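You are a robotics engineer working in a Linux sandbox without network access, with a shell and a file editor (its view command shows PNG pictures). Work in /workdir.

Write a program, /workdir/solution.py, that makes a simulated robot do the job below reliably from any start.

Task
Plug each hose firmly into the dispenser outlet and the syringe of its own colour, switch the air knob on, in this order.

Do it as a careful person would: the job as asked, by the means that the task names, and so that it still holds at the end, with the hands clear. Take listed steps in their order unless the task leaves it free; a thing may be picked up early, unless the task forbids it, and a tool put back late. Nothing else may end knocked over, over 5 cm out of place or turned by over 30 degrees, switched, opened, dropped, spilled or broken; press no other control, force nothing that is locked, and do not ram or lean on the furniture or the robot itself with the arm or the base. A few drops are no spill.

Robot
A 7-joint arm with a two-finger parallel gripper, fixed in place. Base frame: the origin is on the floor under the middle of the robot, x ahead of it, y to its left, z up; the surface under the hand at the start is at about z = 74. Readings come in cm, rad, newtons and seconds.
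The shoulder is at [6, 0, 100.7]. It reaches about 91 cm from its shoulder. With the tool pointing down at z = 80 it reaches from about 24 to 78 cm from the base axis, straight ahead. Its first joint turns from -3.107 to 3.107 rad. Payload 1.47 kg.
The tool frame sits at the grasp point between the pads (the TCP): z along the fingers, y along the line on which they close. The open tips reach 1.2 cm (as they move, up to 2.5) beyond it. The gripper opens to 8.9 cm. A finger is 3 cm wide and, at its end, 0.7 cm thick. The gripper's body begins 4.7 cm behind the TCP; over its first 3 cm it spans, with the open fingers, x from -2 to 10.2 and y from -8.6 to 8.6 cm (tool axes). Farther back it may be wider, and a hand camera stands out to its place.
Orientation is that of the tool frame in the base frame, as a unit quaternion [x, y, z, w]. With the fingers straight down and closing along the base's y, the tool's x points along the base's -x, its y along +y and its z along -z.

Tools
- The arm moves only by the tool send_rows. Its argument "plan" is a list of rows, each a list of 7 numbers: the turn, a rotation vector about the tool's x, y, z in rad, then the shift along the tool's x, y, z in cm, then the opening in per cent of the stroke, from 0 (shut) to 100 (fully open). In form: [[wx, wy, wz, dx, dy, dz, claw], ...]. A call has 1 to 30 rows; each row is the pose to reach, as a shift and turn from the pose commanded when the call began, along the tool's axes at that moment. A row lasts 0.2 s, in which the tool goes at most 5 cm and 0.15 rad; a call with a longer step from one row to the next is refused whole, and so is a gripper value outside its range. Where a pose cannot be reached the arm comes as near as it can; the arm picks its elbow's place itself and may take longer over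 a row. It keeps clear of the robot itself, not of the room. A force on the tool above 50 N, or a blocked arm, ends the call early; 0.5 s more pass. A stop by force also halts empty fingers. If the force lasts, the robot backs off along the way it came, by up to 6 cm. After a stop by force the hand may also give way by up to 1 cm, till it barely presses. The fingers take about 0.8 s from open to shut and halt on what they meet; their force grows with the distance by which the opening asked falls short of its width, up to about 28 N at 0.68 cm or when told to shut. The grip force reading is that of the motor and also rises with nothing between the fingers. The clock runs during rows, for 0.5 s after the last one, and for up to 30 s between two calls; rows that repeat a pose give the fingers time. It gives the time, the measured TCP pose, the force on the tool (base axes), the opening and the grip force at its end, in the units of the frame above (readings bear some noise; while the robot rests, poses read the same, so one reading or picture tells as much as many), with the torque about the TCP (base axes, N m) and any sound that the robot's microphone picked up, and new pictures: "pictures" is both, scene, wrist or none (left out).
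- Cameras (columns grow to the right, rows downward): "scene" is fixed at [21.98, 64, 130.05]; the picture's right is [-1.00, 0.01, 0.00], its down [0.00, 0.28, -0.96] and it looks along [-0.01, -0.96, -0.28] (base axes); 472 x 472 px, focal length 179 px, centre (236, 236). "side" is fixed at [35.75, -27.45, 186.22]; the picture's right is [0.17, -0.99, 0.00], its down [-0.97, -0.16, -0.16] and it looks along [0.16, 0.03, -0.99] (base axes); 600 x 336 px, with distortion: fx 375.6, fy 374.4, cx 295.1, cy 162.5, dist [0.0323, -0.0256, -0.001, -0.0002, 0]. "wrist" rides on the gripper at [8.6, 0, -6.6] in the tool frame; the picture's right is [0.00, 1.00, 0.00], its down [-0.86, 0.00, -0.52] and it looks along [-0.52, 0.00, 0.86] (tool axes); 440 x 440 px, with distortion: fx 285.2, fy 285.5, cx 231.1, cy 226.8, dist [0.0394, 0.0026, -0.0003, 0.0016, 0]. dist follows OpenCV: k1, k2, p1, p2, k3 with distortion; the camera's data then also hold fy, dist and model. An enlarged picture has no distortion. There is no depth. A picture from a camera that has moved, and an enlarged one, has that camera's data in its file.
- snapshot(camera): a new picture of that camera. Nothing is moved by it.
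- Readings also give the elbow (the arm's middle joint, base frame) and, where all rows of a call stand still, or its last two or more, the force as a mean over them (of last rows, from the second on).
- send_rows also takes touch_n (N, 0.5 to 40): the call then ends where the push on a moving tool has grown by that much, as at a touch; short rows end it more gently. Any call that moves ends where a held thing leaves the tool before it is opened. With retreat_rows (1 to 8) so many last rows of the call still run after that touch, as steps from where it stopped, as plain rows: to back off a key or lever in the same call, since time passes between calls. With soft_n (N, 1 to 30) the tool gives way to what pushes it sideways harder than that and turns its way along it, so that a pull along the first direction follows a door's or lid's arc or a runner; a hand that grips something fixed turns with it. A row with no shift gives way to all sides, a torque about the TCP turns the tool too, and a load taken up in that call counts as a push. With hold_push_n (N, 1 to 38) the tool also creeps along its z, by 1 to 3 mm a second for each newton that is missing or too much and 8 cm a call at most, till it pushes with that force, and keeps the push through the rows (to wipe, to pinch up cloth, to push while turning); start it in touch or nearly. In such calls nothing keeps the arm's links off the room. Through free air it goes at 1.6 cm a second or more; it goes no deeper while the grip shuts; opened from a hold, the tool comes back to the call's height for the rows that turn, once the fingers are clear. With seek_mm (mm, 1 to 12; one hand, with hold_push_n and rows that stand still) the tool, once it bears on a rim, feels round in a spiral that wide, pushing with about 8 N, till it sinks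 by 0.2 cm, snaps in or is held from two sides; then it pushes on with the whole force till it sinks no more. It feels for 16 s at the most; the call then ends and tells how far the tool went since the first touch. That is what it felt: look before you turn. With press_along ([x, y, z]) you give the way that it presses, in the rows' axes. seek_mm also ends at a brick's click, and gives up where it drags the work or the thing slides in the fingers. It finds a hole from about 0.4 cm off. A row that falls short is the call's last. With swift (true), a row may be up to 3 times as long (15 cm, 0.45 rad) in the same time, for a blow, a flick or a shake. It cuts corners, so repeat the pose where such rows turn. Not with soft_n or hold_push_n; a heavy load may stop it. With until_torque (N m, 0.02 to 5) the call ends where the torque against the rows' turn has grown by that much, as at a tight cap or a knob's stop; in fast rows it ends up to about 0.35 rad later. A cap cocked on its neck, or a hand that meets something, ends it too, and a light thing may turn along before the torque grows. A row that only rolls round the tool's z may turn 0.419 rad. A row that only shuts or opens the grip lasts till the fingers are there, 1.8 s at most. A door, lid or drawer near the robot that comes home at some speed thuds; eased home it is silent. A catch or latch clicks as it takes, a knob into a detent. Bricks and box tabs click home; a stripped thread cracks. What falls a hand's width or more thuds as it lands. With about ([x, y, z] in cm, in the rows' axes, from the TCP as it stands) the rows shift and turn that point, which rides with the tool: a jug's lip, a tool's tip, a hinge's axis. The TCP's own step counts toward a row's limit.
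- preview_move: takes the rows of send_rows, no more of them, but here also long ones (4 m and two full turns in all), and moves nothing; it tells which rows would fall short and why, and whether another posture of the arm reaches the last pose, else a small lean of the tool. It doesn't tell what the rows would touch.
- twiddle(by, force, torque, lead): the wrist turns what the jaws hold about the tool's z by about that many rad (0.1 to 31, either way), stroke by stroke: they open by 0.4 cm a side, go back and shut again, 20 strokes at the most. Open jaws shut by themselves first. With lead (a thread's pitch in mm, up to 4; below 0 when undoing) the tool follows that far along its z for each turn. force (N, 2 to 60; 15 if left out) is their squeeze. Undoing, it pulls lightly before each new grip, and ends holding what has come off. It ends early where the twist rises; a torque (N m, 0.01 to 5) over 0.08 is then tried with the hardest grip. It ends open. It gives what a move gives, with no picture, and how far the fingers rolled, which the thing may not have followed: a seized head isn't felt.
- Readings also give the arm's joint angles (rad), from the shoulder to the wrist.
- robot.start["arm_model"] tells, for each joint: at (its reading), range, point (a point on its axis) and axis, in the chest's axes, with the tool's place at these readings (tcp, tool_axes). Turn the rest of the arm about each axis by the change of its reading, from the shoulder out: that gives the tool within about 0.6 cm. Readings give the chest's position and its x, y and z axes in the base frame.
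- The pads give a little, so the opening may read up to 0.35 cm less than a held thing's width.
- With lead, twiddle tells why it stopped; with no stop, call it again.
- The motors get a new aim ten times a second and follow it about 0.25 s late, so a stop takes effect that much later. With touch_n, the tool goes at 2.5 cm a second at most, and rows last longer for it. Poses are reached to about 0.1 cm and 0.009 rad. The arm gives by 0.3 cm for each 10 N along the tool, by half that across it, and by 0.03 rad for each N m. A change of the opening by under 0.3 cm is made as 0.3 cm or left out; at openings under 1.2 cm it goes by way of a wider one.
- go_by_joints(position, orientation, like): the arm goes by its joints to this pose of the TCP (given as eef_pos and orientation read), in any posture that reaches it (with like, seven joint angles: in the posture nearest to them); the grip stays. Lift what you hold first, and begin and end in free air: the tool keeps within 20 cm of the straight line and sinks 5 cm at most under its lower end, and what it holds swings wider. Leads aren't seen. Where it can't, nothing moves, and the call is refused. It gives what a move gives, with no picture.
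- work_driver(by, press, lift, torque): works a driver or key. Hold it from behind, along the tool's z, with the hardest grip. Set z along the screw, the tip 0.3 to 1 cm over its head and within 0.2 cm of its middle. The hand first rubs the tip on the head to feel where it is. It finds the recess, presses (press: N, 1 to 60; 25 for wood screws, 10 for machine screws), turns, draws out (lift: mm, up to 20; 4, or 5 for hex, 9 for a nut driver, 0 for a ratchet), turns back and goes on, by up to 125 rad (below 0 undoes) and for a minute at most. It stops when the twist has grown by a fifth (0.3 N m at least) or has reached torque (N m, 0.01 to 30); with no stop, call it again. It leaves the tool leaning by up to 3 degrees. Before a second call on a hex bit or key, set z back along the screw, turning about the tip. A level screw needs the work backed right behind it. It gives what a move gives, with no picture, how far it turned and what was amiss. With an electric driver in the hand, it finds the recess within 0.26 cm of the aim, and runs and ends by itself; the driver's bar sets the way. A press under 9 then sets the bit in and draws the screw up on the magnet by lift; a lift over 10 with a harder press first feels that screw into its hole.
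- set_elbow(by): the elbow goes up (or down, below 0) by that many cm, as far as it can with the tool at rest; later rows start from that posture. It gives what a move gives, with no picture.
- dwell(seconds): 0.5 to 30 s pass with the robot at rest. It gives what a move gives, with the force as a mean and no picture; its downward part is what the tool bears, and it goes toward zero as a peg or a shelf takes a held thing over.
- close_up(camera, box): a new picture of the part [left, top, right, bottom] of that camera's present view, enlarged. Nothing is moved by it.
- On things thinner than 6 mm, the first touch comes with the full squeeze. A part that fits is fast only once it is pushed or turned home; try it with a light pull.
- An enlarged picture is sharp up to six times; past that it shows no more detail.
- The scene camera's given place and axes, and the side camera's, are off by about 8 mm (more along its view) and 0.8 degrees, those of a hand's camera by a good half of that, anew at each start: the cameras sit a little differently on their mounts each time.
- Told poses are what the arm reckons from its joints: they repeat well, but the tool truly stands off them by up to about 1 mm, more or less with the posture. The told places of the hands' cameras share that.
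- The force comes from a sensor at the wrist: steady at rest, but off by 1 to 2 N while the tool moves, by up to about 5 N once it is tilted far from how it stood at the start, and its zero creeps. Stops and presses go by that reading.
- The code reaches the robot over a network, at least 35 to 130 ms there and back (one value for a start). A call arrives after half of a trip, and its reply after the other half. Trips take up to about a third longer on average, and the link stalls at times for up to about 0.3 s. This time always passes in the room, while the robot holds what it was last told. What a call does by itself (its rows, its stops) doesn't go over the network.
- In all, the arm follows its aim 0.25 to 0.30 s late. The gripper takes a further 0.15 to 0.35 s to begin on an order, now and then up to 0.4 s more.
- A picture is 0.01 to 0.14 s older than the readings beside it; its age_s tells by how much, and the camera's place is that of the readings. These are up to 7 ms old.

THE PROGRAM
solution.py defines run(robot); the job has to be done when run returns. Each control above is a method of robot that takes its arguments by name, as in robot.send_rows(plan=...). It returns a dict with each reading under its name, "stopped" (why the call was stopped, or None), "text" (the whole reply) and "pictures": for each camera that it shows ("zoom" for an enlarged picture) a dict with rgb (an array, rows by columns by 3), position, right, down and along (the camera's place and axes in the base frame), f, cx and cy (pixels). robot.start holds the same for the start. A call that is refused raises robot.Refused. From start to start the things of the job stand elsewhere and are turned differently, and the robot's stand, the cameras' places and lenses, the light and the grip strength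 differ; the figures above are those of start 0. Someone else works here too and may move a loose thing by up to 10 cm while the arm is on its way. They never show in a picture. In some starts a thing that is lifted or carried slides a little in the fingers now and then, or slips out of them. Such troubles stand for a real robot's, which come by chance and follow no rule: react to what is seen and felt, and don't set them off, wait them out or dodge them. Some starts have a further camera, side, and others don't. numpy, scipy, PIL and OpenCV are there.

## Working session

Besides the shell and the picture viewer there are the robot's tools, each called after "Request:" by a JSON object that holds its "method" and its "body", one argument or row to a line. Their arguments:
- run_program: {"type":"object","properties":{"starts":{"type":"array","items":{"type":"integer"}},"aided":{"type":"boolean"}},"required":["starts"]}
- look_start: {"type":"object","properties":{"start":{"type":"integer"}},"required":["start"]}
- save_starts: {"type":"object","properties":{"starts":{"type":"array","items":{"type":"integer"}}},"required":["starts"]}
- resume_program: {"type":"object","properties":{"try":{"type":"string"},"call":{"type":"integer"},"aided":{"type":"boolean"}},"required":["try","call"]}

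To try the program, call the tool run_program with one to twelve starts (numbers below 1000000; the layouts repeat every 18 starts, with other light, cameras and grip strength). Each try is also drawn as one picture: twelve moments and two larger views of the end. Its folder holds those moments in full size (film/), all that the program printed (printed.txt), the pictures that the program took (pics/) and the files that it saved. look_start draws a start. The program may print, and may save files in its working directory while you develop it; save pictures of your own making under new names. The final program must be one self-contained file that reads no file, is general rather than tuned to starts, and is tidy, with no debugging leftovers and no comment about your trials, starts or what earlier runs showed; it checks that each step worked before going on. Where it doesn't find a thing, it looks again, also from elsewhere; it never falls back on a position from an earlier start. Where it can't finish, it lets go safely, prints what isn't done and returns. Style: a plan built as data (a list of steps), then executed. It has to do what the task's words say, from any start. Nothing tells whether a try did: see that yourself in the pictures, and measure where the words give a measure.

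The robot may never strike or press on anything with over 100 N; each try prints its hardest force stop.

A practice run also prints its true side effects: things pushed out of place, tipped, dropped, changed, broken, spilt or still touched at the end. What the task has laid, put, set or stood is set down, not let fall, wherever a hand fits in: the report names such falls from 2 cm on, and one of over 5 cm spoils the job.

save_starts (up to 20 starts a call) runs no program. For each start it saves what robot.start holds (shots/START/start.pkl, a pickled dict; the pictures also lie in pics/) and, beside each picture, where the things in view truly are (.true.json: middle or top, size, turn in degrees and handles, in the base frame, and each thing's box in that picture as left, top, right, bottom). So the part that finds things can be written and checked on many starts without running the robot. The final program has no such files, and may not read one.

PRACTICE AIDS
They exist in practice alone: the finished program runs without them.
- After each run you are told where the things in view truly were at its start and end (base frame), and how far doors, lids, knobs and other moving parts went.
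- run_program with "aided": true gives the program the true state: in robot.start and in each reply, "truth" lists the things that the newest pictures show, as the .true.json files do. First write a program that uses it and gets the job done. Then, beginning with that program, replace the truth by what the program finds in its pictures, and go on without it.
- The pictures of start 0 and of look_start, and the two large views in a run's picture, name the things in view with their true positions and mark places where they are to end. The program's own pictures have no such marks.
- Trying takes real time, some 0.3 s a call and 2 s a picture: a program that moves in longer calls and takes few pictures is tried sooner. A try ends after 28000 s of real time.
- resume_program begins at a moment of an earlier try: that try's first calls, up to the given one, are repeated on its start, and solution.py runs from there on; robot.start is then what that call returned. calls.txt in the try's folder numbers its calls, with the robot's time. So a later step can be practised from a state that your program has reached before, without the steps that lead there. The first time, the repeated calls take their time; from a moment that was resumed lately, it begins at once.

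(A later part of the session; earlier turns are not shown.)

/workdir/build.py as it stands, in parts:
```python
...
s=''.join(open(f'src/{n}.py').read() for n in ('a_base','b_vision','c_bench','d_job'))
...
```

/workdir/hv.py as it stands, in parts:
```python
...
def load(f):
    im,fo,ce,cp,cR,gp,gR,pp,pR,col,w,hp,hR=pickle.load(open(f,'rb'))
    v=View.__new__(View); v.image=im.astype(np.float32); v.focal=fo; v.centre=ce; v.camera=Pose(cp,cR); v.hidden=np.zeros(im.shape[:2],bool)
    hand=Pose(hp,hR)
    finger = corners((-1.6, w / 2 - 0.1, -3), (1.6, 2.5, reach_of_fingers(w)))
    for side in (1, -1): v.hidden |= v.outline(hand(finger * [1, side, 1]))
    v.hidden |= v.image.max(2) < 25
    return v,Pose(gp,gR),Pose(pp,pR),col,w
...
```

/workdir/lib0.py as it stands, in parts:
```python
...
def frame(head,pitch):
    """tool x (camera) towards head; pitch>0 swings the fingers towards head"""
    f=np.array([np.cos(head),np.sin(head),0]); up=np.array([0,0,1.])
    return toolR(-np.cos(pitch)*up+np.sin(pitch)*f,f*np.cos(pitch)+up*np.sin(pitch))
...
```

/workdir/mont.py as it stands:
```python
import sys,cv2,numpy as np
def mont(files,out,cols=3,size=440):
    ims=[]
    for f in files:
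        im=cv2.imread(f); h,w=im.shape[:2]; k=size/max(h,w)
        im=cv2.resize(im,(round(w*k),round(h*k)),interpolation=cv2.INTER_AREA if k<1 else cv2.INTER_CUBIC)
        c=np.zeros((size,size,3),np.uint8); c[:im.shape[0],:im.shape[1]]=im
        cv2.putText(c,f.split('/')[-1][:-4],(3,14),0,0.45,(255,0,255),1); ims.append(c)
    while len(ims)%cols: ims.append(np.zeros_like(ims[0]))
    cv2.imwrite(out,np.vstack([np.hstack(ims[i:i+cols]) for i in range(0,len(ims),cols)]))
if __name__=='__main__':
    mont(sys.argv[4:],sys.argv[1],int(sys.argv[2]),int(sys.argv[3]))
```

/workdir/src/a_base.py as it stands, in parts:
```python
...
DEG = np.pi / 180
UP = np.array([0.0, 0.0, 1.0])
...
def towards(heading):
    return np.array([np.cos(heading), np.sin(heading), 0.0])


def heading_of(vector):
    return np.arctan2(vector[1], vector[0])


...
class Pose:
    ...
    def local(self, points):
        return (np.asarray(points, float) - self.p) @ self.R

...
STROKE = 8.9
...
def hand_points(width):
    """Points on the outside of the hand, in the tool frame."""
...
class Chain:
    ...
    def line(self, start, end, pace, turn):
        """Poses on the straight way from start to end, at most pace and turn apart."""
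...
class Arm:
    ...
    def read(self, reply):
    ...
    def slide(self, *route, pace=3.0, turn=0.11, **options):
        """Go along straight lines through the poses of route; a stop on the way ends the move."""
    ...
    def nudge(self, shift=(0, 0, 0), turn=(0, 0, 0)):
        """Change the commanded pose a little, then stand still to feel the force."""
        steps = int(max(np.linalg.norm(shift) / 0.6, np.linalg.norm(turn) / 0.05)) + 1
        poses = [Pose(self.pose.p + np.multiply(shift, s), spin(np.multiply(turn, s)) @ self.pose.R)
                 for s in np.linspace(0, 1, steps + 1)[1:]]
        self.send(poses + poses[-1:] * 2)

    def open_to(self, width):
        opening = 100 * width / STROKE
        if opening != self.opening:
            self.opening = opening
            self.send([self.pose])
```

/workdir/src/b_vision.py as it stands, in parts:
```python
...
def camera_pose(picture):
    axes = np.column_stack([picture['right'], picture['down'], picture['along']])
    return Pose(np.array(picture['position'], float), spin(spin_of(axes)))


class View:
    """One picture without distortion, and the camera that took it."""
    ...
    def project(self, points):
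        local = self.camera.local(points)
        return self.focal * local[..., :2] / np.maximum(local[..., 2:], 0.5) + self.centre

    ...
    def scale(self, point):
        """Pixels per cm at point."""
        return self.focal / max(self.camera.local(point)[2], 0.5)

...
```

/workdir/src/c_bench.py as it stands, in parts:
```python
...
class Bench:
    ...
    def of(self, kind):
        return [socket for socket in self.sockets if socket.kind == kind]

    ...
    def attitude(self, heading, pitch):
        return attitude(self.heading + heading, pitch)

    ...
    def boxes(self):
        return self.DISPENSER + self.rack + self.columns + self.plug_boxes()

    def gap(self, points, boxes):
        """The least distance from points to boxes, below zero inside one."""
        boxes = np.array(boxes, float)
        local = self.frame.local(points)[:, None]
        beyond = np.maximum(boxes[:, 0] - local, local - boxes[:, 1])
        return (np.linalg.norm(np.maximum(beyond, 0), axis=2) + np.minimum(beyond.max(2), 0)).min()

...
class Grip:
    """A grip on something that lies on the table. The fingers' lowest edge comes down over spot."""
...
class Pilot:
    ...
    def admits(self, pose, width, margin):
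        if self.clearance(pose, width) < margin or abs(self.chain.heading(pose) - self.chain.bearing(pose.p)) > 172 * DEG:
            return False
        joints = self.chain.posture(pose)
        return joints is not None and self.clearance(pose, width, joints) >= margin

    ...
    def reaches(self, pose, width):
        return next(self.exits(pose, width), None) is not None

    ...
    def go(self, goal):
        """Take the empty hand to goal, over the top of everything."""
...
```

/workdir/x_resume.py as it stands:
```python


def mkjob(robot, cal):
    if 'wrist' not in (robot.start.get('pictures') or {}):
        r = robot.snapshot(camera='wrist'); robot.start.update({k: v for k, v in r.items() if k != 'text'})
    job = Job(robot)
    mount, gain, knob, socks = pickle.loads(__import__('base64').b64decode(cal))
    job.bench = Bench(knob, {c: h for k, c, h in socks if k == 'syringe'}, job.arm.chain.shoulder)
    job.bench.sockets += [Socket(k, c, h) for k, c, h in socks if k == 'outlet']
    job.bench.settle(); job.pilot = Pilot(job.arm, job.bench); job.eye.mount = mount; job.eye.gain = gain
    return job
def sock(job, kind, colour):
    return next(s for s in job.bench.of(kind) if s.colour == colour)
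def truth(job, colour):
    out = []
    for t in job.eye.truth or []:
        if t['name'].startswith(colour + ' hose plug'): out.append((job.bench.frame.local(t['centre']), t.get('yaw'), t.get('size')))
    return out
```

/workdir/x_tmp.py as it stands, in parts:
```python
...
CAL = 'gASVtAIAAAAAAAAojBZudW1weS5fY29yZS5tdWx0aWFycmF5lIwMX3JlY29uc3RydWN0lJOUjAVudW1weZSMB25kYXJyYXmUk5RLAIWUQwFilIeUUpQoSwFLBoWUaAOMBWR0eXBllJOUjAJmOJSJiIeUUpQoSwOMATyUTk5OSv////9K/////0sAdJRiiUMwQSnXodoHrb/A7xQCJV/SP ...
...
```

View /workdir/m1.png

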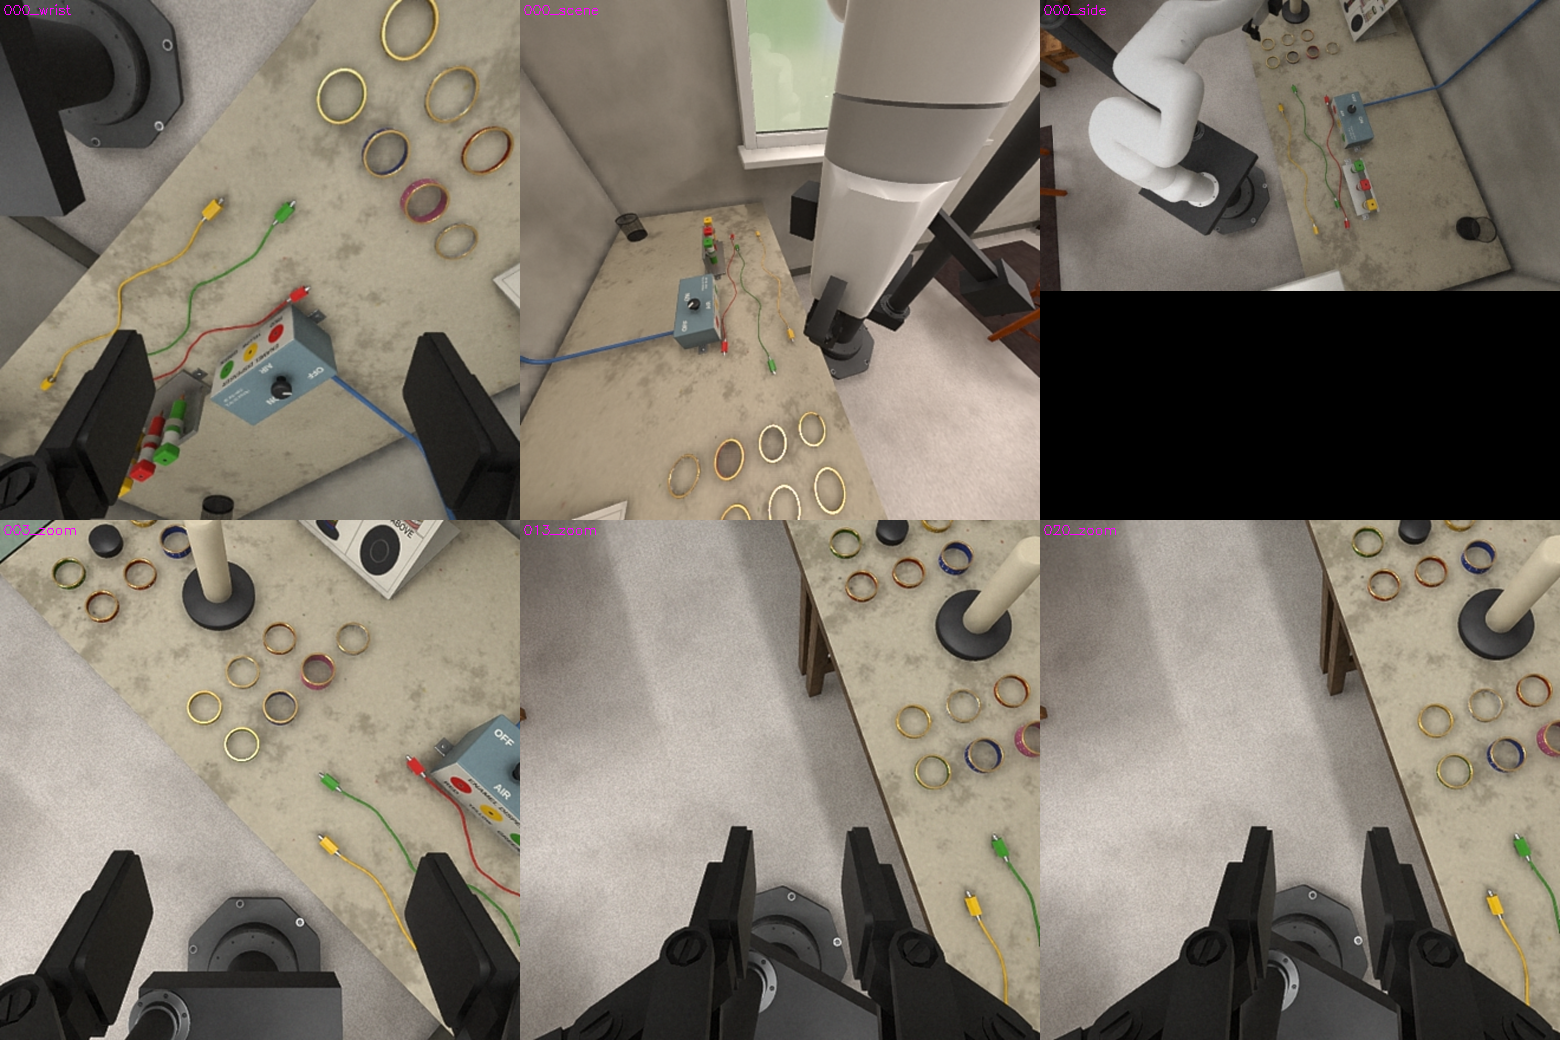

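View /workdir/m.png

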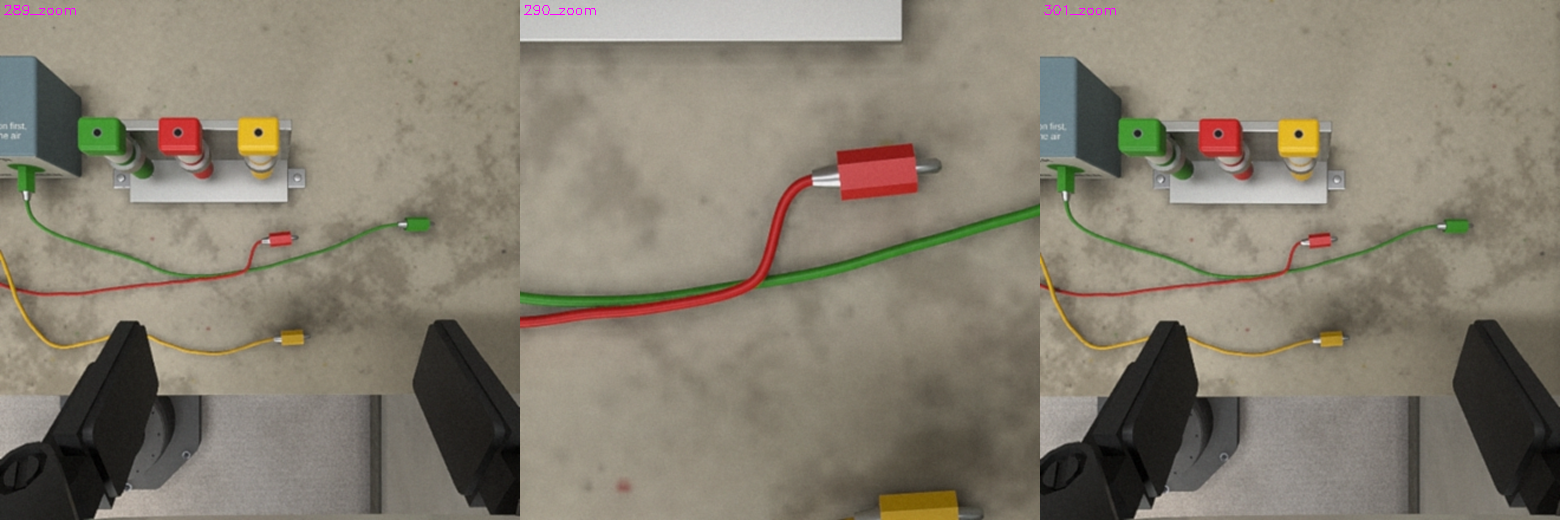

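```bash
cd /workdir; cat src/b_vision.py
```

```text
# ---------------------------------------------------------------------------- seeing

STRENGTH = {'red': 0.25, 'yellow': 0.28, 'green': 0.15, 'blue': 0.2}


def camera_pose(picture):
    axes = np.column_stack([picture['right'], picture['down'], picture['along']])
    return Pose(np.array(picture['position'], float), spin(spin_of(axes)))


class View:
    """One picture without distortion, and the camera that took it."""

    def __init__(self, picture, mount, gain):
        self.image = cv2.GaussianBlur(np.asarray(picture['rgb'], np.float32), (0, 0), 0.7) * np.float32(gain)
        self.focal = picture['f']
        self.centre = np.array([picture['cx'], picture['cy']]) - 0.5
        self.told = camera_pose(picture)
        self.camera = self.told.varied(mount)
        self.hidden = np.zeros(self.image.shape[:2], bool)

    def project(self, points):
        local = self.camera.local(points)
        return self.focal * local[..., :2] / np.maximum(local[..., 2:], 0.5) + self.centre

    def rays(self, pixels):
        flat = (np.asarray(pixels, float) - self.centre) / self.focal
        rays = np.concatenate([flat, np.ones_like(flat[..., :1])], -1) @ self.camera.R.T
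        return rays / np.linalg.norm(rays, axis=-1, keepdims=True)

    def on_level(self, pixels, height):
        rays = self.rays(pixels)
        return self.camera.p + rays * (height - self.camera.p[2]) / np.minimum(rays[..., 2:], -1e-3)

    def scale(self, point):
        """Pixels per cm at point."""
        return self.focal / max(self.camera.local(point)[2], 0.5)

    def sample(self, image, points, outside=0):
        pixels = self.project(points).reshape(-1, 2)
        return ndimage.map_coordinates(np.float32(image), pixels.T[::-1], order=1, cval=outside)

    def outline(self, points):
        """The mask of the convex hull of points."""
        mask = np.zeros(self.hidden.shape, np.uint8)
        cv2.fillConvexPoly(mask, cv2.convexHull(np.int32(np.round(self.project(points)))), 1)
        return mask > 0

    @cached_property
    def chroma(self):
        red, green, blue = np.moveaxis(self.image, 2, 0)
        off_yellow = 2 * np.maximum(0, 0.6 * red - green) + 3 * np.maximum(0, green - red)
        return {'red': red - np.maximum(green, blue) - np.abs(green - blue),
                'yellow': np.minimum(red, green) - blue - off_yellow,
                'green': green - np.maximum(red, blue),
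                'blue': blue - red}

    @cached_property
    def strength(self):
        return {colour: chroma / (self.image.max(2) + 12) for colour, chroma in self.chroma.items()}

    def mask(self, colour):
        return (self.strength[colour] > STRENGTH[colour]) & ~self.hidden

    @cached_property
    def clutter(self):
        return np.any([self.mask(colour) for colour in COLOURS], axis=0)

    @cached_property
    def table_scale(self):
        return self.scale(self.on_level(np.array(self.hidden.shape) / 2, TABLE + FLAT))

    def bridged(self, colour):
        """The mask of that colour, carried on under the hoses that cross it."""
        mask = self.mask(colour)
        closed = cv2.morphologyEx(np.uint8(mask), cv2.MORPH_CLOSE, disc(0.55 * self.table_scale)) > 0
        return mask | closed & ndimage.binary_dilation(self.clutter & ~mask, iterations=3)

    def fill_glare(self, colour, width):
        """Carry that colour across washed-out stripes of that many pixels."""
        self.strength[colour] = ndimage.grey_closing(self.strength[colour] * ~self.hidden, size=(1, int(width) | 1))

    def thick(self, mask, scale=None):
        """What in mask is thicker than a hose, on the table or at that scale."""
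        return cv2.morphologyEx(np.uint8(mask), cv2.MORPH_OPEN, disc(0.42 * (scale or self.table_scale))) > 0

    def hide_hose(self, colour, point):
        """Blank out the hose of that colour round a plug at point."""
        mask, scale = self.mask(colour), self.scale(point)
        self.hidden |= cv2.dilate(np.uint8(mask), disc(2)) > cv2.dilate(np.uint8(self.thick(mask, scale)), disc(0.6 * scale))


class Eye:
    """The wrist camera."""

    def __init__(self, arm):
        picture = arm.robot.start['pictures']['wrist']
        self.arm = arm
        self.seat = arm.pose.inverse() * camera_pose(picture)
        self.lens = View(picture, np.zeros(6), np.ones(3))
        self.mount = np.zeros(6)
        self.gain = np.ones(3)

    def aimed(self, target, distance, axes, above=0.0):
        """The hand's pose that shows target at that distance, and that angle above the middle."""
        sight = self.seat([0, -distance * np.sin(above), distance * np.cos(above)])
        return Pose(target - axes @ sight, axes)

    def hand_in(self, view):
        """Where the hand stood when view was taken."""
        return view.told * self.seat.inverse()

    def look(self, points=None, margin=3.0):
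        """A picture of points with that margin round them, or of the whole view."""
        size = min(self.lens.hidden.shape)
        middle, half = np.full(2, size / 2), size // 2 - 1
        if points is not None:
            self.lens.camera = (self.arm.pose * self.seat).varied(self.mount)
            pixels = self.lens.project(points).reshape(-1, 2)
            spread = np.ptp(pixels, axis=0).max() / 2 + margin * self.lens.scale(np.reshape(points, (-1, 3)).mean(0))
            half = int(np.clip(spread, size / 12, half))
            middle = np.clip((pixels.min(0) + pixels.max(0)) / 2, half, size - half)
        left, top = int(middle[0] - half), int(middle[1] - half)
        reply = self.arm.robot.close_up(camera='wrist', box=[left, top, left + 2 * half, top + 2 * half])
        self.truth = reply.get('truth')  # DEV
        return View(reply['pictures']['zoom'], self.mount, self.gain)

    def balance(self, view):
        """Set the colour gains so that the table in view comes out grey."""
        table = np.median(view.image[:len(view.image) * 6 // 10].reshape(-1, 3), axis=0)
        self.gain = self.gain * table.mean() / table
        view.image *= np.float32(table.mean() / table)


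def disc(radius):
    radius = max(1, int(round(radius)))
    return cv2.getStructuringElement(cv2.MORPH_ELLIPSE, (2 * radius + 1, 2 * radius + 1))


def blobs(mask, least):
    """The pixels (column, row) of each patch of mask that has that many."""
    labels, _ = ndimage.label(mask)
    groups = ndimage.value_indices(labels, ignore_value=0).values()
    return [np.column_stack([columns, rows]) for rows, columns in groups if len(rows) >= least]


def find_holes(view, colour):
    """Middles of the uncoloured spots that lie within that colour, the largest first."""
    chroma, found = view.chroma[colour], []
    vivid = view.mask(colour) & (chroma > 0.55 * ndimage.grey_closing(chroma, size=int(view.focal / 25) | 1))
    for pixels in blobs(ndimage.binary_fill_holes(vivid) & ~vivid, 3):
        (left, top), (right, bottom) = np.maximum(pixels.min(0) - 6, 0), pixels.max(0) + 7
        patch = chroma[top:bottom, left:right]
        core = np.zeros(patch.shape, bool)
        core[pixels[:, 1] - top, pixels[:, 0] - left] = True
        near = ndimage.binary_dilation(core, iterations=2)
        around = ndimage.binary_dilation(near, iterations=2) & ~near
        weight = np.clip(1.6 - 2 * patch / max(np.median(patch[around]), 1), 0, 1) * near
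        if vivid[top:bottom, left:right][around].mean() > 0.85 and weight.sum() > 2:
            row, column = ndimage.center_of_mass(weight)
            found.append((weight.sum(), np.array([column + left, row + top])))
    return [middle for _, middle in sorted(found, key=lambda hole: -hole[0])]


def find_knobs(view):
    """Outlines of dark round things that stand on something blue, the largest first."""
    scale = view.focal / max(view.camera.p[2] - TABLE - 10, 10)
    brightness, found = view.image.max(2), []
    for top in blobs(view.mask('blue'), 25 * scale ** 2):
        face = np.zeros(brightness.shape, np.uint8)
        cv2.fillConvexPoly(face, cv2.convexHull(np.int32(top)), 1)
        dark = face * (brightness < 0.62 * np.median(brightness[top[:, 1], top[:, 0]])) * ~view.mask('blue')
        dark = cv2.morphologyEx(cv2.morphologyEx(dark, cv2.MORPH_CLOSE, disc(0.25 * scale)), cv2.MORPH_OPEN, disc(0.4 * scale))
        for pixels in blobs(dark, 2.5 * scale ** 2):
            middle, sides, _ = cv2.minAreaRect(np.float32(pixels))
            if max(sides) < min(1.5 * min(sides), 5 * scale):
                found.append((np.array(middle), max(sides) / 2))
    return sorted(found, key=lambda knob: -knob[1])


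def crossing(sightings):
    """The point nearest to the rays of (view, pixel) pairs, and by how much they miss it."""
    origins = np.array([view.camera.p for view, _ in sightings])
    across = np.array([np.eye(3) - np.outer(*[view.rays(pixel)] * 2) for view, pixel in sightings])
    point = np.linalg.lstsq(across.sum(0), np.einsum('nij,nj->i', across, origins), rcond=None)[0]
    return point, np.linalg.norm(np.einsum('nij,nj->ni', across, point - origins), axis=1).max()


def triangulate(sightings):
    """All points above the table on which two sightings from different places agree, best first."""
    found = []
    for pair in itertools.combinations(sightings, 2):
        if np.linalg.norm(pair[0][0].camera.p - pair[1][0].camera.p) > 7:
            point, miss = crossing(pair)
            if miss < 0.9 and TABLE + 2 < point[2] < TABLE + 25:
                found.append((miss, point))
    return [point for _, point in sorted(found, key=lambda pair: pair[0])]


def row_of_three(candidates):
    """One point of each colour such that the three stand in a level row, or None."""
    for points in itertools.product(*[candidates[colour][:8] for colour in COLOURS]):
        points = np.array(points)
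        extents = np.linalg.svd(points - points.mean(0), compute_uv=False)
        gaps = np.linalg.norm(points - np.roll(points, 1, axis=0), axis=1)
        if np.ptp(points[:, 2]) < 2.0 and extents[1] < 1.3 and gaps.min() > 3 and gaps.max() < 25:
            return dict(zip(COLOURS, points))
    return None


def adjust(sightings, points):
    """Fit the camera's mount and two level rows of points to (view, index, pixel) sightings.

    The misses of one view share an offset, for the hand truly stands a little off its told pose.
    """
    same = np.array([[one is other for one, *_ in sightings] for other, *_ in sightings], float)
    share = same.sum(1, keepdims=True)
    doubt = np.array([[0.02 if view.scale(points[index]) < 12 else 0.01] for view, index, _ in sightings])

    def residuals(values):
        for view in {view for view, *_ in sightings}:
            view.camera = view.told.varied(values[:6])
        places = values[6:].reshape(-1, 3)
        misses = np.array([(view.project(places[i]) - pixel) / view.scale(places[i]) for view, i, pixel in sightings])
        offsets = same @ misses / share
        return np.r_[((misses - offsets) / doubt).ravel(), (offsets / np.sqrt(share)).ravel() / 0.05,
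                     np.diff(places[:, 2].reshape(2, -1)).ravel() / 0.01, values[:3] / 0.4, values[3:6] / 0.008]

    values = least_squares(residuals, np.r_[np.zeros(6), np.ravel(points)], loss='soft_l1', f_scale=2).x
    return values[:6], values[6:].reshape(-1, 3)


def depth_inside(view, points, pixels):
    """How many pixels each pixel lies within the picture of the hull of points."""
    shown = view.project(points)
    hull = shown[cv2.convexHull(np.float32(shown), returnPoints=False)[:, 0]]
    edges = np.roll(hull, -1, axis=0) - hull
    normals = np.column_stack([-edges[:, 1], edges[:, 0]]) / (np.linalg.norm(edges, axis=1, keepdims=True) + 1e-9)
    return (pixels @ normals.T - (hull * normals).sum(1)).min(1)


def fit_plug(view, colour, guess, spread):
    """Fit a plug's body to the colour in view. Gives its pose and how well the two overlap (0 to 1).

    spread is the doubt in guess along and about its axes.
    """
    scale = view.scale(guess.p)
    coloured = np.clip(view.strength[colour] / STRENGTH[colour] - 0.5, 0, 1)
    covers = [PLUG_PIN, PLUG_TAIL] + [PLUG_FERRULE] * bool(guess.local(view.camera.p)[0] < -BODY)
    stride = max(1, int(scale / 40))
    unknown = view.hidden | ndimage.binary_dilation(view.clutter & ~view.mask(colour), iterations=2)
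    grid = np.argwhere(~unknown[::stride, ::stride])[:, ::-1] * stride
    grid = grid[np.linalg.norm(grid - view.project(guess.p), axis=1) < 3.5 * scale]
    change, blur = np.zeros(6), 2.0
    for band, slack in ((1.0, 0.12), (0.5, 0.05), (0.25, 0.02), (0.12, 0.015)):
        pose = guess.varied(change)
        telling = np.all([depth_inside(view, pose(cover), grid) < 0 for cover in covers], axis=0)
        pixels = grid[telling & (np.abs(depth_inside(view, pose(PLUG_BODY), grid)) < max(band * scale, 3))]
        if len(pixels) < 20:
            return pose, 0.0
        seen = coloured[pixels[:, 1], pixels[:, 0]]
        weight = 2 * np.sqrt(blur / scale) * stride / (scale * max(slack, 0.4 / scale))

        def residuals(values):
            depth = depth_inside(view, guess.varied(values)(PLUG_BODY), pixels) / blur
            return np.r_[weight * (np.clip(0.5 + depth, 0, 1) - seen) * np.sqrt(1 + np.abs(depth)), values / spread]

        change = least_squares(residuals, change, x_scale=np.minimum(spread, 0.1), max_nfev=15, ftol=1e-4).x
    pose = guess.varied(change)
    depth = depth_inside(view, pose(PLUG_BODY), grid[telling])
    seen = coloured[grid[telling, 1], grid[telling, 0]] > 0.5
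    return pose, (seen & (depth > 0)).sum() / max(1, ((depth > 0) | seen & (depth > -0.4 * scale)).sum())


def lying(centre, heading, tilt=0.0):
    """The pose of a plug on the table: flat, or nose down by tilt (up, below zero)."""
    height = max(FLAT * np.cos(tilt) + BODY / 2 * abs(np.sin(tilt)), 0.25 * np.cos(tilt) + TIP * np.sin(tilt))
    return Pose(np.r_[centre[:2], TABLE + height], spin(heading * UP) @ spin([0, tilt, 0]))


def tilt_of(plug):
    return -np.arcsin(plug.R[2, 0])


def fit_resting(views, colour, plug):
    """How plug rests in these close views, for a hose may lift either of its ends. The last view places it."""
    options = []
    for tilt in np.r_[0:41:2, -28:-7:4] * DEG:
        guess = lying(plug.p, heading_of(plug.R[:, 0]), tilt)
        fits = [fit_plug(view, colour, guess, np.array([0.5, 0.5, 0.02, 0.1, 0.002, 0.3])) for view in views]
        match, pose = np.mean([match for _, match in fits]), fits[-1][0]
        options.append((match - 0.015 * (tilt != 0), lying(pose.p, heading_of(pose.R[:, 0]), tilt)))
        if options[0][0] > 0.98:
            break
    note('   resting', round(options[0][0], 3), [(round(o[0], 3), round(tilt_of(o[1]) / DEG)) for o in [max(options, key=lambda o: o[0])]])  # DEV
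    return max(options, key=lambda option: option[0])[1]


@lru_cache(maxsize=12)
def find_plugs(view, colour):
    """Poses of the plugs of that colour that lie on the table in view."""
    mask, found = view.mask(colour), []
    behind = np.array([[-x, y, -0.2] for x in np.arange(2.4, 3.5, 0.1) for y in np.arange(-0.6, 0.7, 0.1)])
    for pixels in blobs(view.thick(view.bridged(colour)), 1.2 * view.table_scale ** 2):
        points = view.on_level(pixels, TABLE + FLAT)
        length = np.linalg.svd(points - points.mean(0), full_matrices=False)[2][0]
        guess = max((lying(points.mean(0), heading_of(side * length)) for side in (1, -1)),
                    key=lambda pose: view.sample(mask, pose(behind)).mean())
        pose, match = fit_plug(view, colour, guess, np.array([1, 1, 0.06, 0.1, 0.04, 0.5]))
        hose = view.sample(mask, pose(behind)).mean(), view.sample(mask, pose(behind * [-1, 1, 1])).mean()
        note('    blob', colour, pose.p, round(heading_of(pose.R[:, 0]) / DEG), 'overlap', round(match, 2), np.array(hose))  # DEV
        if match > 0.78 and max(hose) > 0.06 and abs(pose.p[2] - TABLE - FLAT) < 1.5:
            found.append(pose if hose[0] >= hose[1] else pose.varied(np.r_[np.zeros(5), np.pi]))
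    return found


def find_hose(view, colour):
    """(point, heading) along the lone stretches of that colour's hose on the table."""
    mask, found = view.mask(colour), []
    for pixels in blobs(view.bridged(colour), 20):
        points = view.on_level(pixels[mask[pixels[:, 1], pixels[:, 0]]], TABLE + HOSE / 2)
        if len(points) < 20 or np.ptp(points, axis=0).max() < 8:
            continue
        for index in np.unique(np.round(points[:, :2] / 1.2), axis=0, return_index=True)[1]:
            near = points[np.linalg.norm(points - points[index], axis=1) < 1.3]
            if len(near) >= 12:
                _, extents, axes = np.linalg.svd(near - near.mean(0), full_matrices=False)
                extents = extents / np.sqrt(len(near))
                if extents[0] > 0.55 and extents[1] < 0.21:
                    found.append((near.mean(0), heading_of(axes[0])))
    return found


def find_meetings(view, one, other):
    """Points on the table where the hoses of two colours touch or cross."""
    near = [ndimage.binary_dilation(view.mask(colour), disc(0.45 * view.table_scale)) for colour in (one, other)]
    return view.on_level(np.argwhere(near[0] & near[1])[:, ::-1], TABLE + HOSE)


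def find_crossings(view, under, over):
    """Points on the table where the hose of one colour is cut in two by the other."""
    beside = ndimage.binary_dilation(view.mask(over), disc(0.3 * view.table_scale))
    hose = view.mask(under) & ~ndimage.binary_dilation(view.thick(view.mask(under)), disc(0.4 * view.table_scale))
    pieces = [pixels[beside[pixels[:, 1], pixels[:, 0]]] for pixels in blobs(hose, 0.3 * view.table_scale ** 2)]
    ends, found = [view.on_level(pixels, TABLE + HOSE) for pixels in pieces if len(pixels)], []
    for one, other in itertools.combinations(ends, 2):
        gaps = np.linalg.norm(one[:, None] - other, axis=2)
        span = np.linspace(one[gaps.min(1).argmin()], other[gaps.min(0).argmin()], 30)
        cover = {colour: view.sample(view.mask(colour), span).mean() for colour in COLOURS if colour != under}
        if gaps.min() < 4 and cover[over] > 0.15 and cover[over] == max(cover.values()):
            found.append(span[0])
    return found


def carve(views, colour, points):
    """Which of the points have that colour in all views that show them, and in two at least."""
    votes = []
    for view in views:
        reach = disc(0.3 * view.scale(points.mean(0)))
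        vote = np.where(view.clutter | (view.image.max(2) < 45), 0, -len(views))
        vote[ndimage.binary_dilation(view.mask(colour), reach)] = 1
        votes.append(view.sample(vote, points))
    return np.sum(votes, axis=0) > 1.5
```

```bash
cd /workdir; cat mkx.py; cat e1.py; cat offp.py; cat build.py; grep -A4 '^holes' runs/045_start97/log.txt
```

```text
import sys,base64,subprocess
# usage: mkx.py cal.pkl exp.py
cal=base64.b64encode(open(sys.argv[1],'rb').read()).decode()
open('x_tmp.py','w').write(open('x_resume.py').read()+f'CAL = {cal!r}\n'+open(sys.argv[2]).read())
subprocess.run(['python','build.py','x_tmp.py'],check=True)
def run(robot):
    job = mkjob(robot, CAL); b = job.bench; job.arm.opening = 100 * job.arm.width / STROKE
    for s in b.sockets:
        if s.kind == 'outlet' or s.colour == 'green': s.state, s.snapped = 'home', True
    for step in make_plan()[9:]:
        print(step.aim, perform(job, step))
import pickle, types
exec(open('src/a_base.py').read()); exec(open('src/b_vision.py').read()); exec(open('src/c_bench.py').read()); exec(open('src/d_job.py').read())
def note(*a): pass
class FakeRobot:
    class Refused(Exception): pass
    def __init__(s,n): s.start=pickle.load(open(f'shots/{n}/start.pkl','rb'))
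def mkjob(n,cal):
    job=Job(FakeRobot(n))
    mount,gain,knob,socks=pickle.load(open(cal,'rb'))
    job.bench=Bench(knob,{c:h for k,c,h in socks if k=='syringe'},job.arm.chain.shoulder)
    job.bench.sockets+=[Socket(k,c,h) for k,c,h in socks if k=='outlet']
    job.bench.settle(); job.pilot=Pilot(job.arm,job.bench); job.eye.mount=mount; job.eye.gain=gain
    return job
import sys,re
s=''.join(open(f'src/{n}.py').read() for n in ('a_base','b_vision','c_bench','d_job'))
if len(sys.argv)>1 and sys.argv[1]=='final':
    s=''.join(l for l in s.splitlines(True) if not l.rstrip().endswith('# DEV'))
elif len(sys.argv)>1: s+=open(sys.argv[1]).read()
compile(s,'solution.py','exec'); open('solution.py','w').write(s)
holes 89.9977228420682 [11.14 64.56 84.59] 
 [[ -4.61  -4.61  -4.61  -4.6   -4.6   -4.6 ]
 [-27.36 -33.84 -20.88   3.43  -2.37  -8.16]
 [ 88.44  88.43  88.44  78.53  78.52  78.52]]
    blob green [59.87 60.05 74.77] 5 overlap 0.95 [0.41 0.  ]
```

```bash
cd /workdir; cat x_resume.py; cat > e1.py <<'E'
def run(robot):
    job = mkjob(robot, CAL); b = job.bench; arm = job.arm; arm.opening = 100 * 2.7 / STROKE
    grip = Grip(b.frame([-12.07, -35.95, 74.75]), b.heading - 84 * DEG, 0.0)
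    pose = grip.pose()
    print('at', b.frame.local(arm.pose.p), 'goal', b.frame.local(pose.p), arm.joints, arm.width)
    arm.nudge(); print(arm.force, arm.reply['ft_torque'])
    arm.slide(pose + 3 * UP, pace=0.5, touch_n=6)
    print(arm.stopped); arm.nudge()
    print('at', b.frame.local(arm.pose.p), 'F tool', arm.pose.R.T @ arm.force, 'T tool', arm.pose.R.T @ np.array(arm.reply['ft_torque']), arm.joints, arm.reply['elbow'])
    print('caps in tool', arm.pose.local([s.hole for s in b.of('syringe')]))
    print('gap', b.gap(arm.pose(hand_points(2.7)), b.boxes()))
    for cam in robot.start['pictures']: robot.snapshot(camera=cam)
    for cam in ('scene', 'side'):
        try:
            pic = robot.snapshot(camera=cam)['pictures'][cam]
            v = View(pic, np.zeros(6), np.ones(3)); px = v.project(arm.pose([0, 0, -6])); h = 22 * v.scale(arm.pose.p)
            robot.close_up(camera=cam, box=[int(px[0] - h), int(px[1] - h), int(px[0] + h), int(px[1] + h)])
        except Exception as e: print(cam, e)
E
ls runs/045_start97; python mkx.py runs/045_start97/cal.pkl e1.py
```

```text
def mkjob(robot, cal):
    if 'wrist' not in (robot.start.get('pictures') or {}):
        r = robot.snapshot(camera='wrist'); robot.start.update({k: v for k, v in r.items() if k != 'text'})
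    job = Job(robot)
    mount, gain, knob, socks = pickle.loads(__import__('base64').b64decode(cal))
    job.bench = Bench(knob, {c: h for k, c, h in socks if k == 'syringe'}, job.arm.chain.shoulder)
    job.bench.sockets += [Socket(k, c, h) for k, c, h in socks if k == 'outlet']
    job.bench.settle(); job.pilot = Pilot(job.arm, job.bench); job.eye.mount = mount; job.eye.gain = gain
    return job
def sock(job, kind, colour):
    return next(s for s in job.bench.of(kind) if s.colour == colour)
def truth(job, colour):
    out = []
    for t in job.eye.truth or []:
        if t['name'].startswith(colour + ' hose plug'): out.append((job.bench.frame.local(t['centre']), t.get('yaw'), t.get('size')))
    return out
cal.pkl
calls.txt
canopy_0590.png
canopy_0662.png
film
film.png
gap_0308.pkl
gap_0391.pkl
gap_0722.pkl
gap_0724.pkl
gap_0726.pkl
gap_0731.pkl
gap_0736.pkl
gap_0741.pkl
hand_0197.pkl
hand_0204.pkl
hand_0248.pkl
hand_0255.pkl
hand_0327.pkl
hand_0334.pkl
hand_0538.pkl
hand_0549.pkl
hand_0609.pkl
hand_0617.pkl
hand_0680.pkl
hand_0689.pkl
log.txt
pics
printed.txt
solution.py
```

Request:
{"method": "resume_program", "body": {
  "try": "045_start97",
  "call": 254
}}

```text
start 97: the program ran to its end; ended at 411 s after 9 calls; force stops 0; side effects: none; picture: runs/046_start97/film.png
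truly, at the start (base frame, cm): yellow hose middle [24.3, 40.9, 74.3]; yellow hose plug middle [0.1, 41.2, 74.7], turned 89.0 degrees; yellow hose plug middle [48.5, 40.7, 74.7], turned -91.0 degrees; green hose middle [36.0, 56.2, 74.3]; green hose plug middle [11.7, 55.5, 74.7], turned 95.0 degrees; green hose plug middle [59.9, 60.1, 74.7], turned -85.0 degrees; red hose middle [29.3, 60.1, 74.8]; red hose plug middle [4.2, 57.3, 74.7], turned 100.0 degrees; red hose plug middle [51.9, 65.8, 74.7], turned -79.0 degrees; air knob middle [11.1, 64.6, 84.2], turned to 0.0 degrees (shut 0.0, open 90.0)
truly, at the end (base frame, cm): yellow hose middle [26.2, 43.2, 75.1]; yellow hose plug middle [13.5, 58.7, 78.5], turned 0.0 degrees; yellow hose plug middle [48.5, 40.7, 74.7], turned -86.0 degrees; green hose middle [39.2, 50.9, 75.2]; green hose plug middle [19.3, 58.7, 78.5], turned 1.0 degrees; green hose plug middle [63.5, 54.3, 74.7], turned -90.0 degrees; red hose middle [24.9, 48.5, 75.2]; red hose plug middle [7.7, 58.7, 78.5], turned -4.0 degrees; red hose plug middle [47.1, 52.5, 74.8], turned -84.0 degrees; air knob middle [11.1, 64.6, 84.2], turned to 0.0 degrees (shut 0.0, open 90.0); pen pot middle [62.0, 94.0, 78.9], turned -160.0 degrees
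truly, parts that move: air knob turns from 0 (shut) to 90 (open) degrees: 0 at the start, 0 to 0 on the way, 0 at the end
at [-12.09 -35.93  87.66] goal [-12.07 -35.95  76.6 ] [ 0.92  0.78 -0.02  1.17  0.01  1.19  0.8 ] 2.68
[ 0.24  0.18 -0.47] [-0.06, 0.06, 0.01]
stopped in row 10: the force on the tool changed by as much as was asked; the commanded pose now lies on the row's line, as far along as the tool got
at [-12.07 -35.93  84.35] F tool [0.03 0.38 0.23] T tool [-0.01 -0.04 -0.02] [ 0.92  0.81 -0.01  1.21  0.01  1.12  0.8 ] [21.22, 19.7, 117.1]
caps in tool [[ -7.75  -8.31  -4.09]
 [ -1.3   -7.64  -4.08]
 [-14.2   -8.99  -4.09]]
gap 0.6437930307184008
```

```bash
cd /workdir; ls runs/046_start97/pics; python mont.py m.png 3 520 $(ls runs/046_start97/pics/*.png | tail -7)
```

```text
295_wrist.json
295_wrist.png
299_wrist.json
299_wrist.png
300_scene.json
300_scene.png
301_zoom.json
301_zoom.png
302_side.json
302_side.png
303_zoom.json
303_zoom.png
```

View /workdir/m.png

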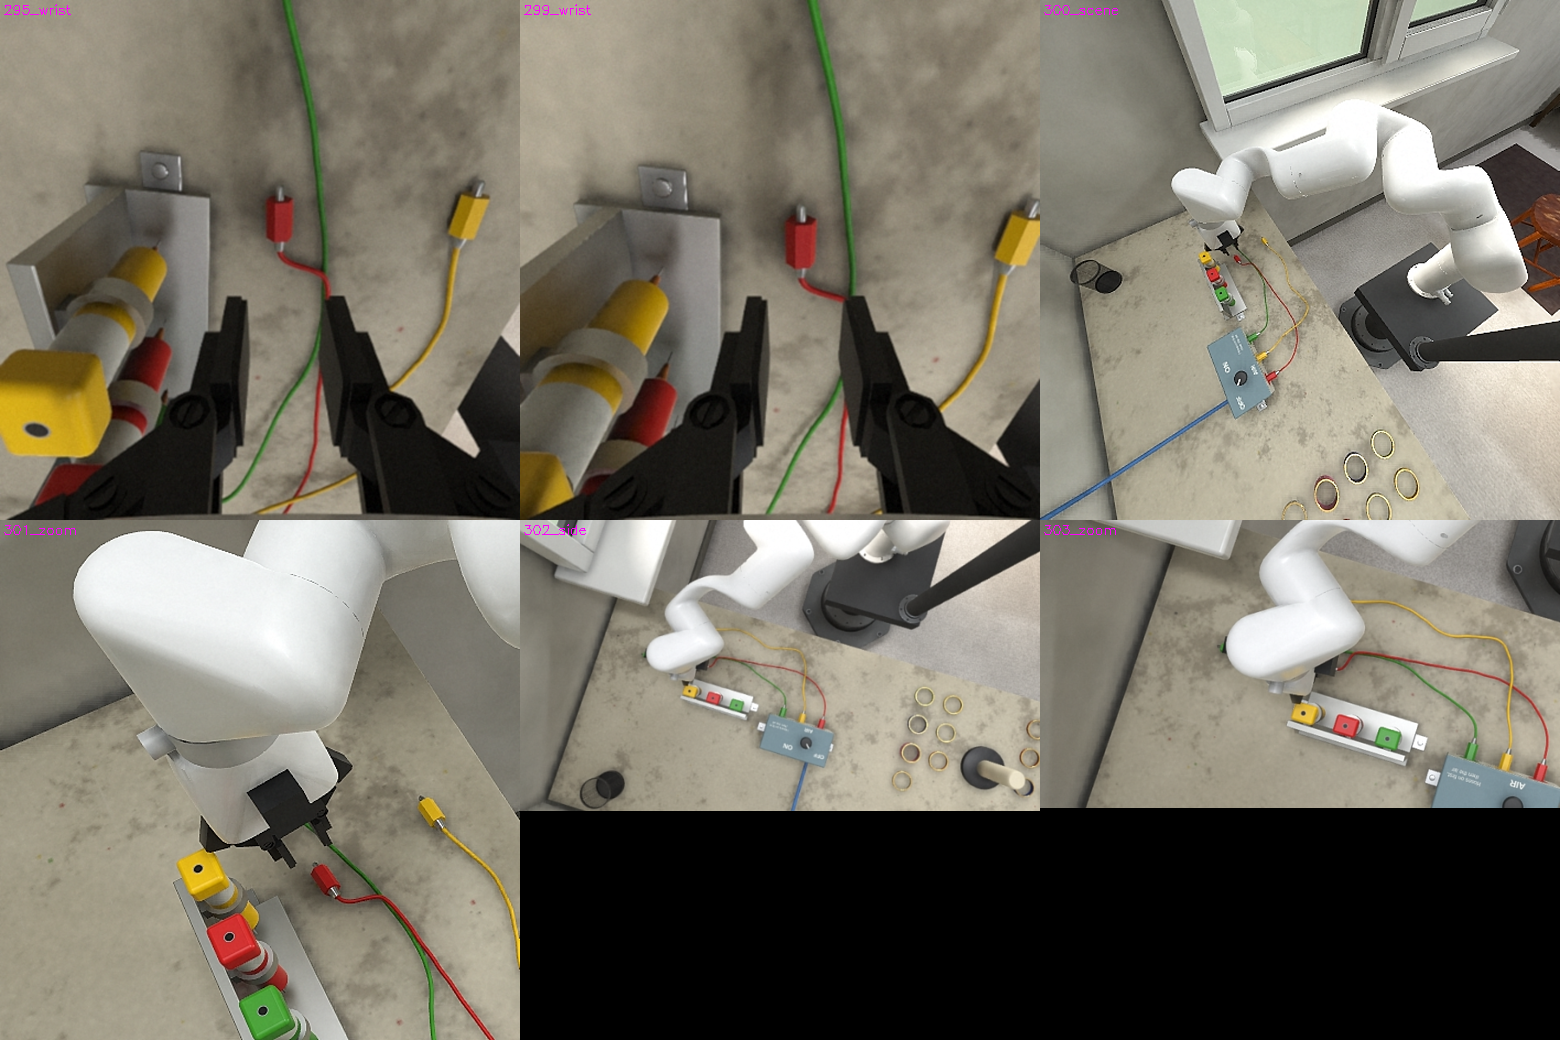

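```bash
cd /workdir; cat showhand.py | head -40; cat runs/046_start97/pics/300_scene.json; cat > e1.py <<'E'
def run(robot):
    job = mkjob(robot, CAL); b = job.bench; arm = job.arm; arm.opening = 100 * 2.7 / STROKE
    pic = robot.snapshot(camera='scene')['pictures']['scene']
    cam = camera_pose(pic); print(cam.p, cam.R)
    along = cam.R[:, 2]; head = heading_of(along)
    for dist in (22, 26, 30, 35, 40):
      for pitch in (-30, -20, -10, 0):
        axes = attitude(head, pitch * DEG)
        p = cam.p + dist * towards(head) - 0.55 * dist * UP + axes[:, 2] * 5
        pose = Pose(p, axes)
        if job.pilot.admits(pose, 8.9, 2.0) and job.pilot.reaches(pose, 2.7): break
      else: continue
      break
    print(dist, pitch, pose.p)
    job.pilot.go(pose)
    out = []
    for w in (0, 1.8, 2.7, 3.2, 5.0, 8.9):
        arm.open_to(w); arm.nudge()
        v = View(pic, np.zeros(6), np.ones(3)); px = v.project(arm.pose([0, 0, -5])); h = 11 * v.scale(arm.pose.p)
        z = robot.close_up(camera='scene', box=[int(px[0] - h), int(px[1] - h), int(px[0] + h), int(px[1] + h)])['pictures']['zoom']
        out.append((arm.width, arm.pose.p, arm.pose.R, dict(z)))
    pickle.dump(out, open('knuckle.pkl', 'wb'))
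E
python mkx.py runs/045_start97/cal.pkl e1.py
```

```text
import sys,pickle,glob
exec(open('src/a_base.py').read()); exec(open('src/b_vision.py').read())
def loadhand(f):
    d=pickle.load(open(f,'rb'))
    v=View.__new__(View); v.image=d[0].astype(np.float32); v.focal=d[1]; v.centre=d[2]; v.camera=Pose(d[3],d[4]); v.hidden=np.zeros(v.image.shape[:2],bool)
    return v,Pose(d[5],d[6]),Pose(d[7],d[8]),d[9],d[10],(Pose(d[11],d[12]) if len(d)>11 else None)
def drawp(img,v,pose,col):
    for P in (PLUG_BODY,PLUG_PIN):
        h=cv2.convexHull(np.float32(v.project(pose(P))))
        cv2.polylines(img,[np.int32(np.round(h*16))],True,col,1,cv2.LINE_AA,4)
if __name__=='__main__':
    tiles=[]
    for f in sys.argv[3:]:
        v,g,p,c,w,_=loadhand(f)
        img=np.uint8(np.clip(v.image*1.2,0,255))[:,:,::-1].copy()
        drawp(img,v,g,(255,255,255)); drawp(img,v,p,(255,0,255))
        img=cv2.resize(img,(400,400),interpolation=cv2.INTER_AREA); cv2.putText(img,f[-13:],(3,14),0,0.45,(255,255,0),1)
        tiles.append(img)
    n=int(sys.argv[2])
    while len(tiles)%n: tiles.append(tiles[0]*0)
    cv2.imwrite(sys.argv[1],np.vstack([np.hstack(tiles[i:i+n]) for i in range(0,len(tiles),n)]))
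{"position": [5.38, 49.77, 145.39], "right": [-0.5118, -0.8591, 0.0], "down": [-0.7784, 0.4637, -0.4232], "along": [0.3636, -0.2166, -0.906], "f": 195.1, "cx": 236.0, "cy": 236.0, "age_s": 0.047}
```

Request:
{"method": "resume_program", "body": {
  "try": "045_start97",
  "call": 254
}}

```text
start 97: the program ran to its end; ended at 425 s after 22 calls; force stops 0; side effects: none; picture: runs/047_start97/film.png
truly, at the start (base frame, cm): yellow hose middle [24.3, 40.9, 74.3]; yellow hose plug middle [0.1, 41.2, 74.7], turned 89.0 degrees; yellow hose plug middle [48.5, 40.7, 74.7], turned -91.0 degrees; green hose middle [36.0, 56.2, 74.3]; green hose plug middle [11.7, 55.5, 74.7], turned 95.0 degrees; green hose plug middle [59.9, 60.1, 74.7], turned -85.0 degrees; red hose middle [29.3, 60.1, 74.8]; red hose plug middle [4.2, 57.3, 74.7], turned 100.0 degrees; red hose plug middle [51.9, 65.8, 74.7], turned -79.0 degrees; air knob middle [11.1, 64.6, 84.2], turned to 0.0 degrees (shut 0.0, open 90.0)
truly, at the end (base frame, cm): yellow hose middle [26.2, 43.2, 75.1]; yellow hose plug middle [13.5, 58.7, 78.5], turned 0.0 degrees; yellow hose plug middle [48.5, 40.7, 74.7], turned -86.0 degrees; green hose middle [39.2, 50.9, 75.2]; green hose plug middle [19.3, 58.7, 78.5], turned 1.0 degrees; red hose middle [24.9, 48.5, 75.2]; red hose plug middle [7.7, 58.7, 78.5], turned -4.0 degrees; red hose plug middle [47.1, 52.5, 74.8], turned -84.0 degrees; air knob middle [11.1, 64.6, 84.2], turned to 0.0 degrees (shut 0.0, open 90.0)
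truly, parts that move: air knob turns from 0 (shut) to 90 (open) degrees: 0 at the start, 0 to 0 on the way, 0 at the end
[  5.38  49.77 145.39] [[-0.51 -0.78  0.36]
 [-0.86  0.46 -0.22]
 [ 0.   -0.42 -0.91]]
22 -30 [ 22.13  39.79 128.96]
```

```bash
cd /workdir; cat > t62.py <<'E'
import pickle
exec(open('src/a_base.py').read()); exec(open('src/b_vision.py').read())
tiles=[]
for w,p,R,pic in pickle.load(open('runs/047_start97/knuckle.pkl','rb')):
    v=View(pic,np.zeros(6),np.ones(3)); pose=Pose(p,R); print(w,pose.local(v.camera.p))
    ys,zs=np.meshgrid(np.linspace(-10,10,520),np.linspace(-15,5,520))
    P=pose(np.stack([0*ys-1.0,ys,zs],-1)); px=np.float32(v.project(P))
    im=cv2.remap(np.uint8(np.clip(np.asarray(pic['rgb'])*1.5,0,255))[:,:,::-1].copy(),px[...,0],px[...,1],1)
    for k in range(-10,11,2):
        cv2.line(im,(26*(k+10),0),(26*(k+10),519),(0,255,255) if k else (0,0,255),1); cv2.putText(im,str(k),(26*(k+10),12),0,0.4,(255,0,255))
    for k in range(-14,5,2):
        cv2.line(im,(0,26*(k+15)),(519,26*(k+15)),(0,255,255) if k else (0,0,255),1); cv2.putText(im,str(k),(0,26*(k+15)),0,0.4,(255,0,255))
    tiles.append(im)
cv2.imwrite('m.png',np.vstack([np.hstack(tiles[:3]),np.hstack(tiles[3:])]))
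E
python t62.py
```

```text
0.0 [-25.12  -0.09  -4.56]
1.81 [-25.12  -0.09  -4.56]
2.68 [-25.12  -0.09  -4.56]
3.19 [-25.12  -0.09  -4.56]
5.0 [-25.12  -0.09  -4.56]
8.87 [-25.12  -0.09  -4.56]
```

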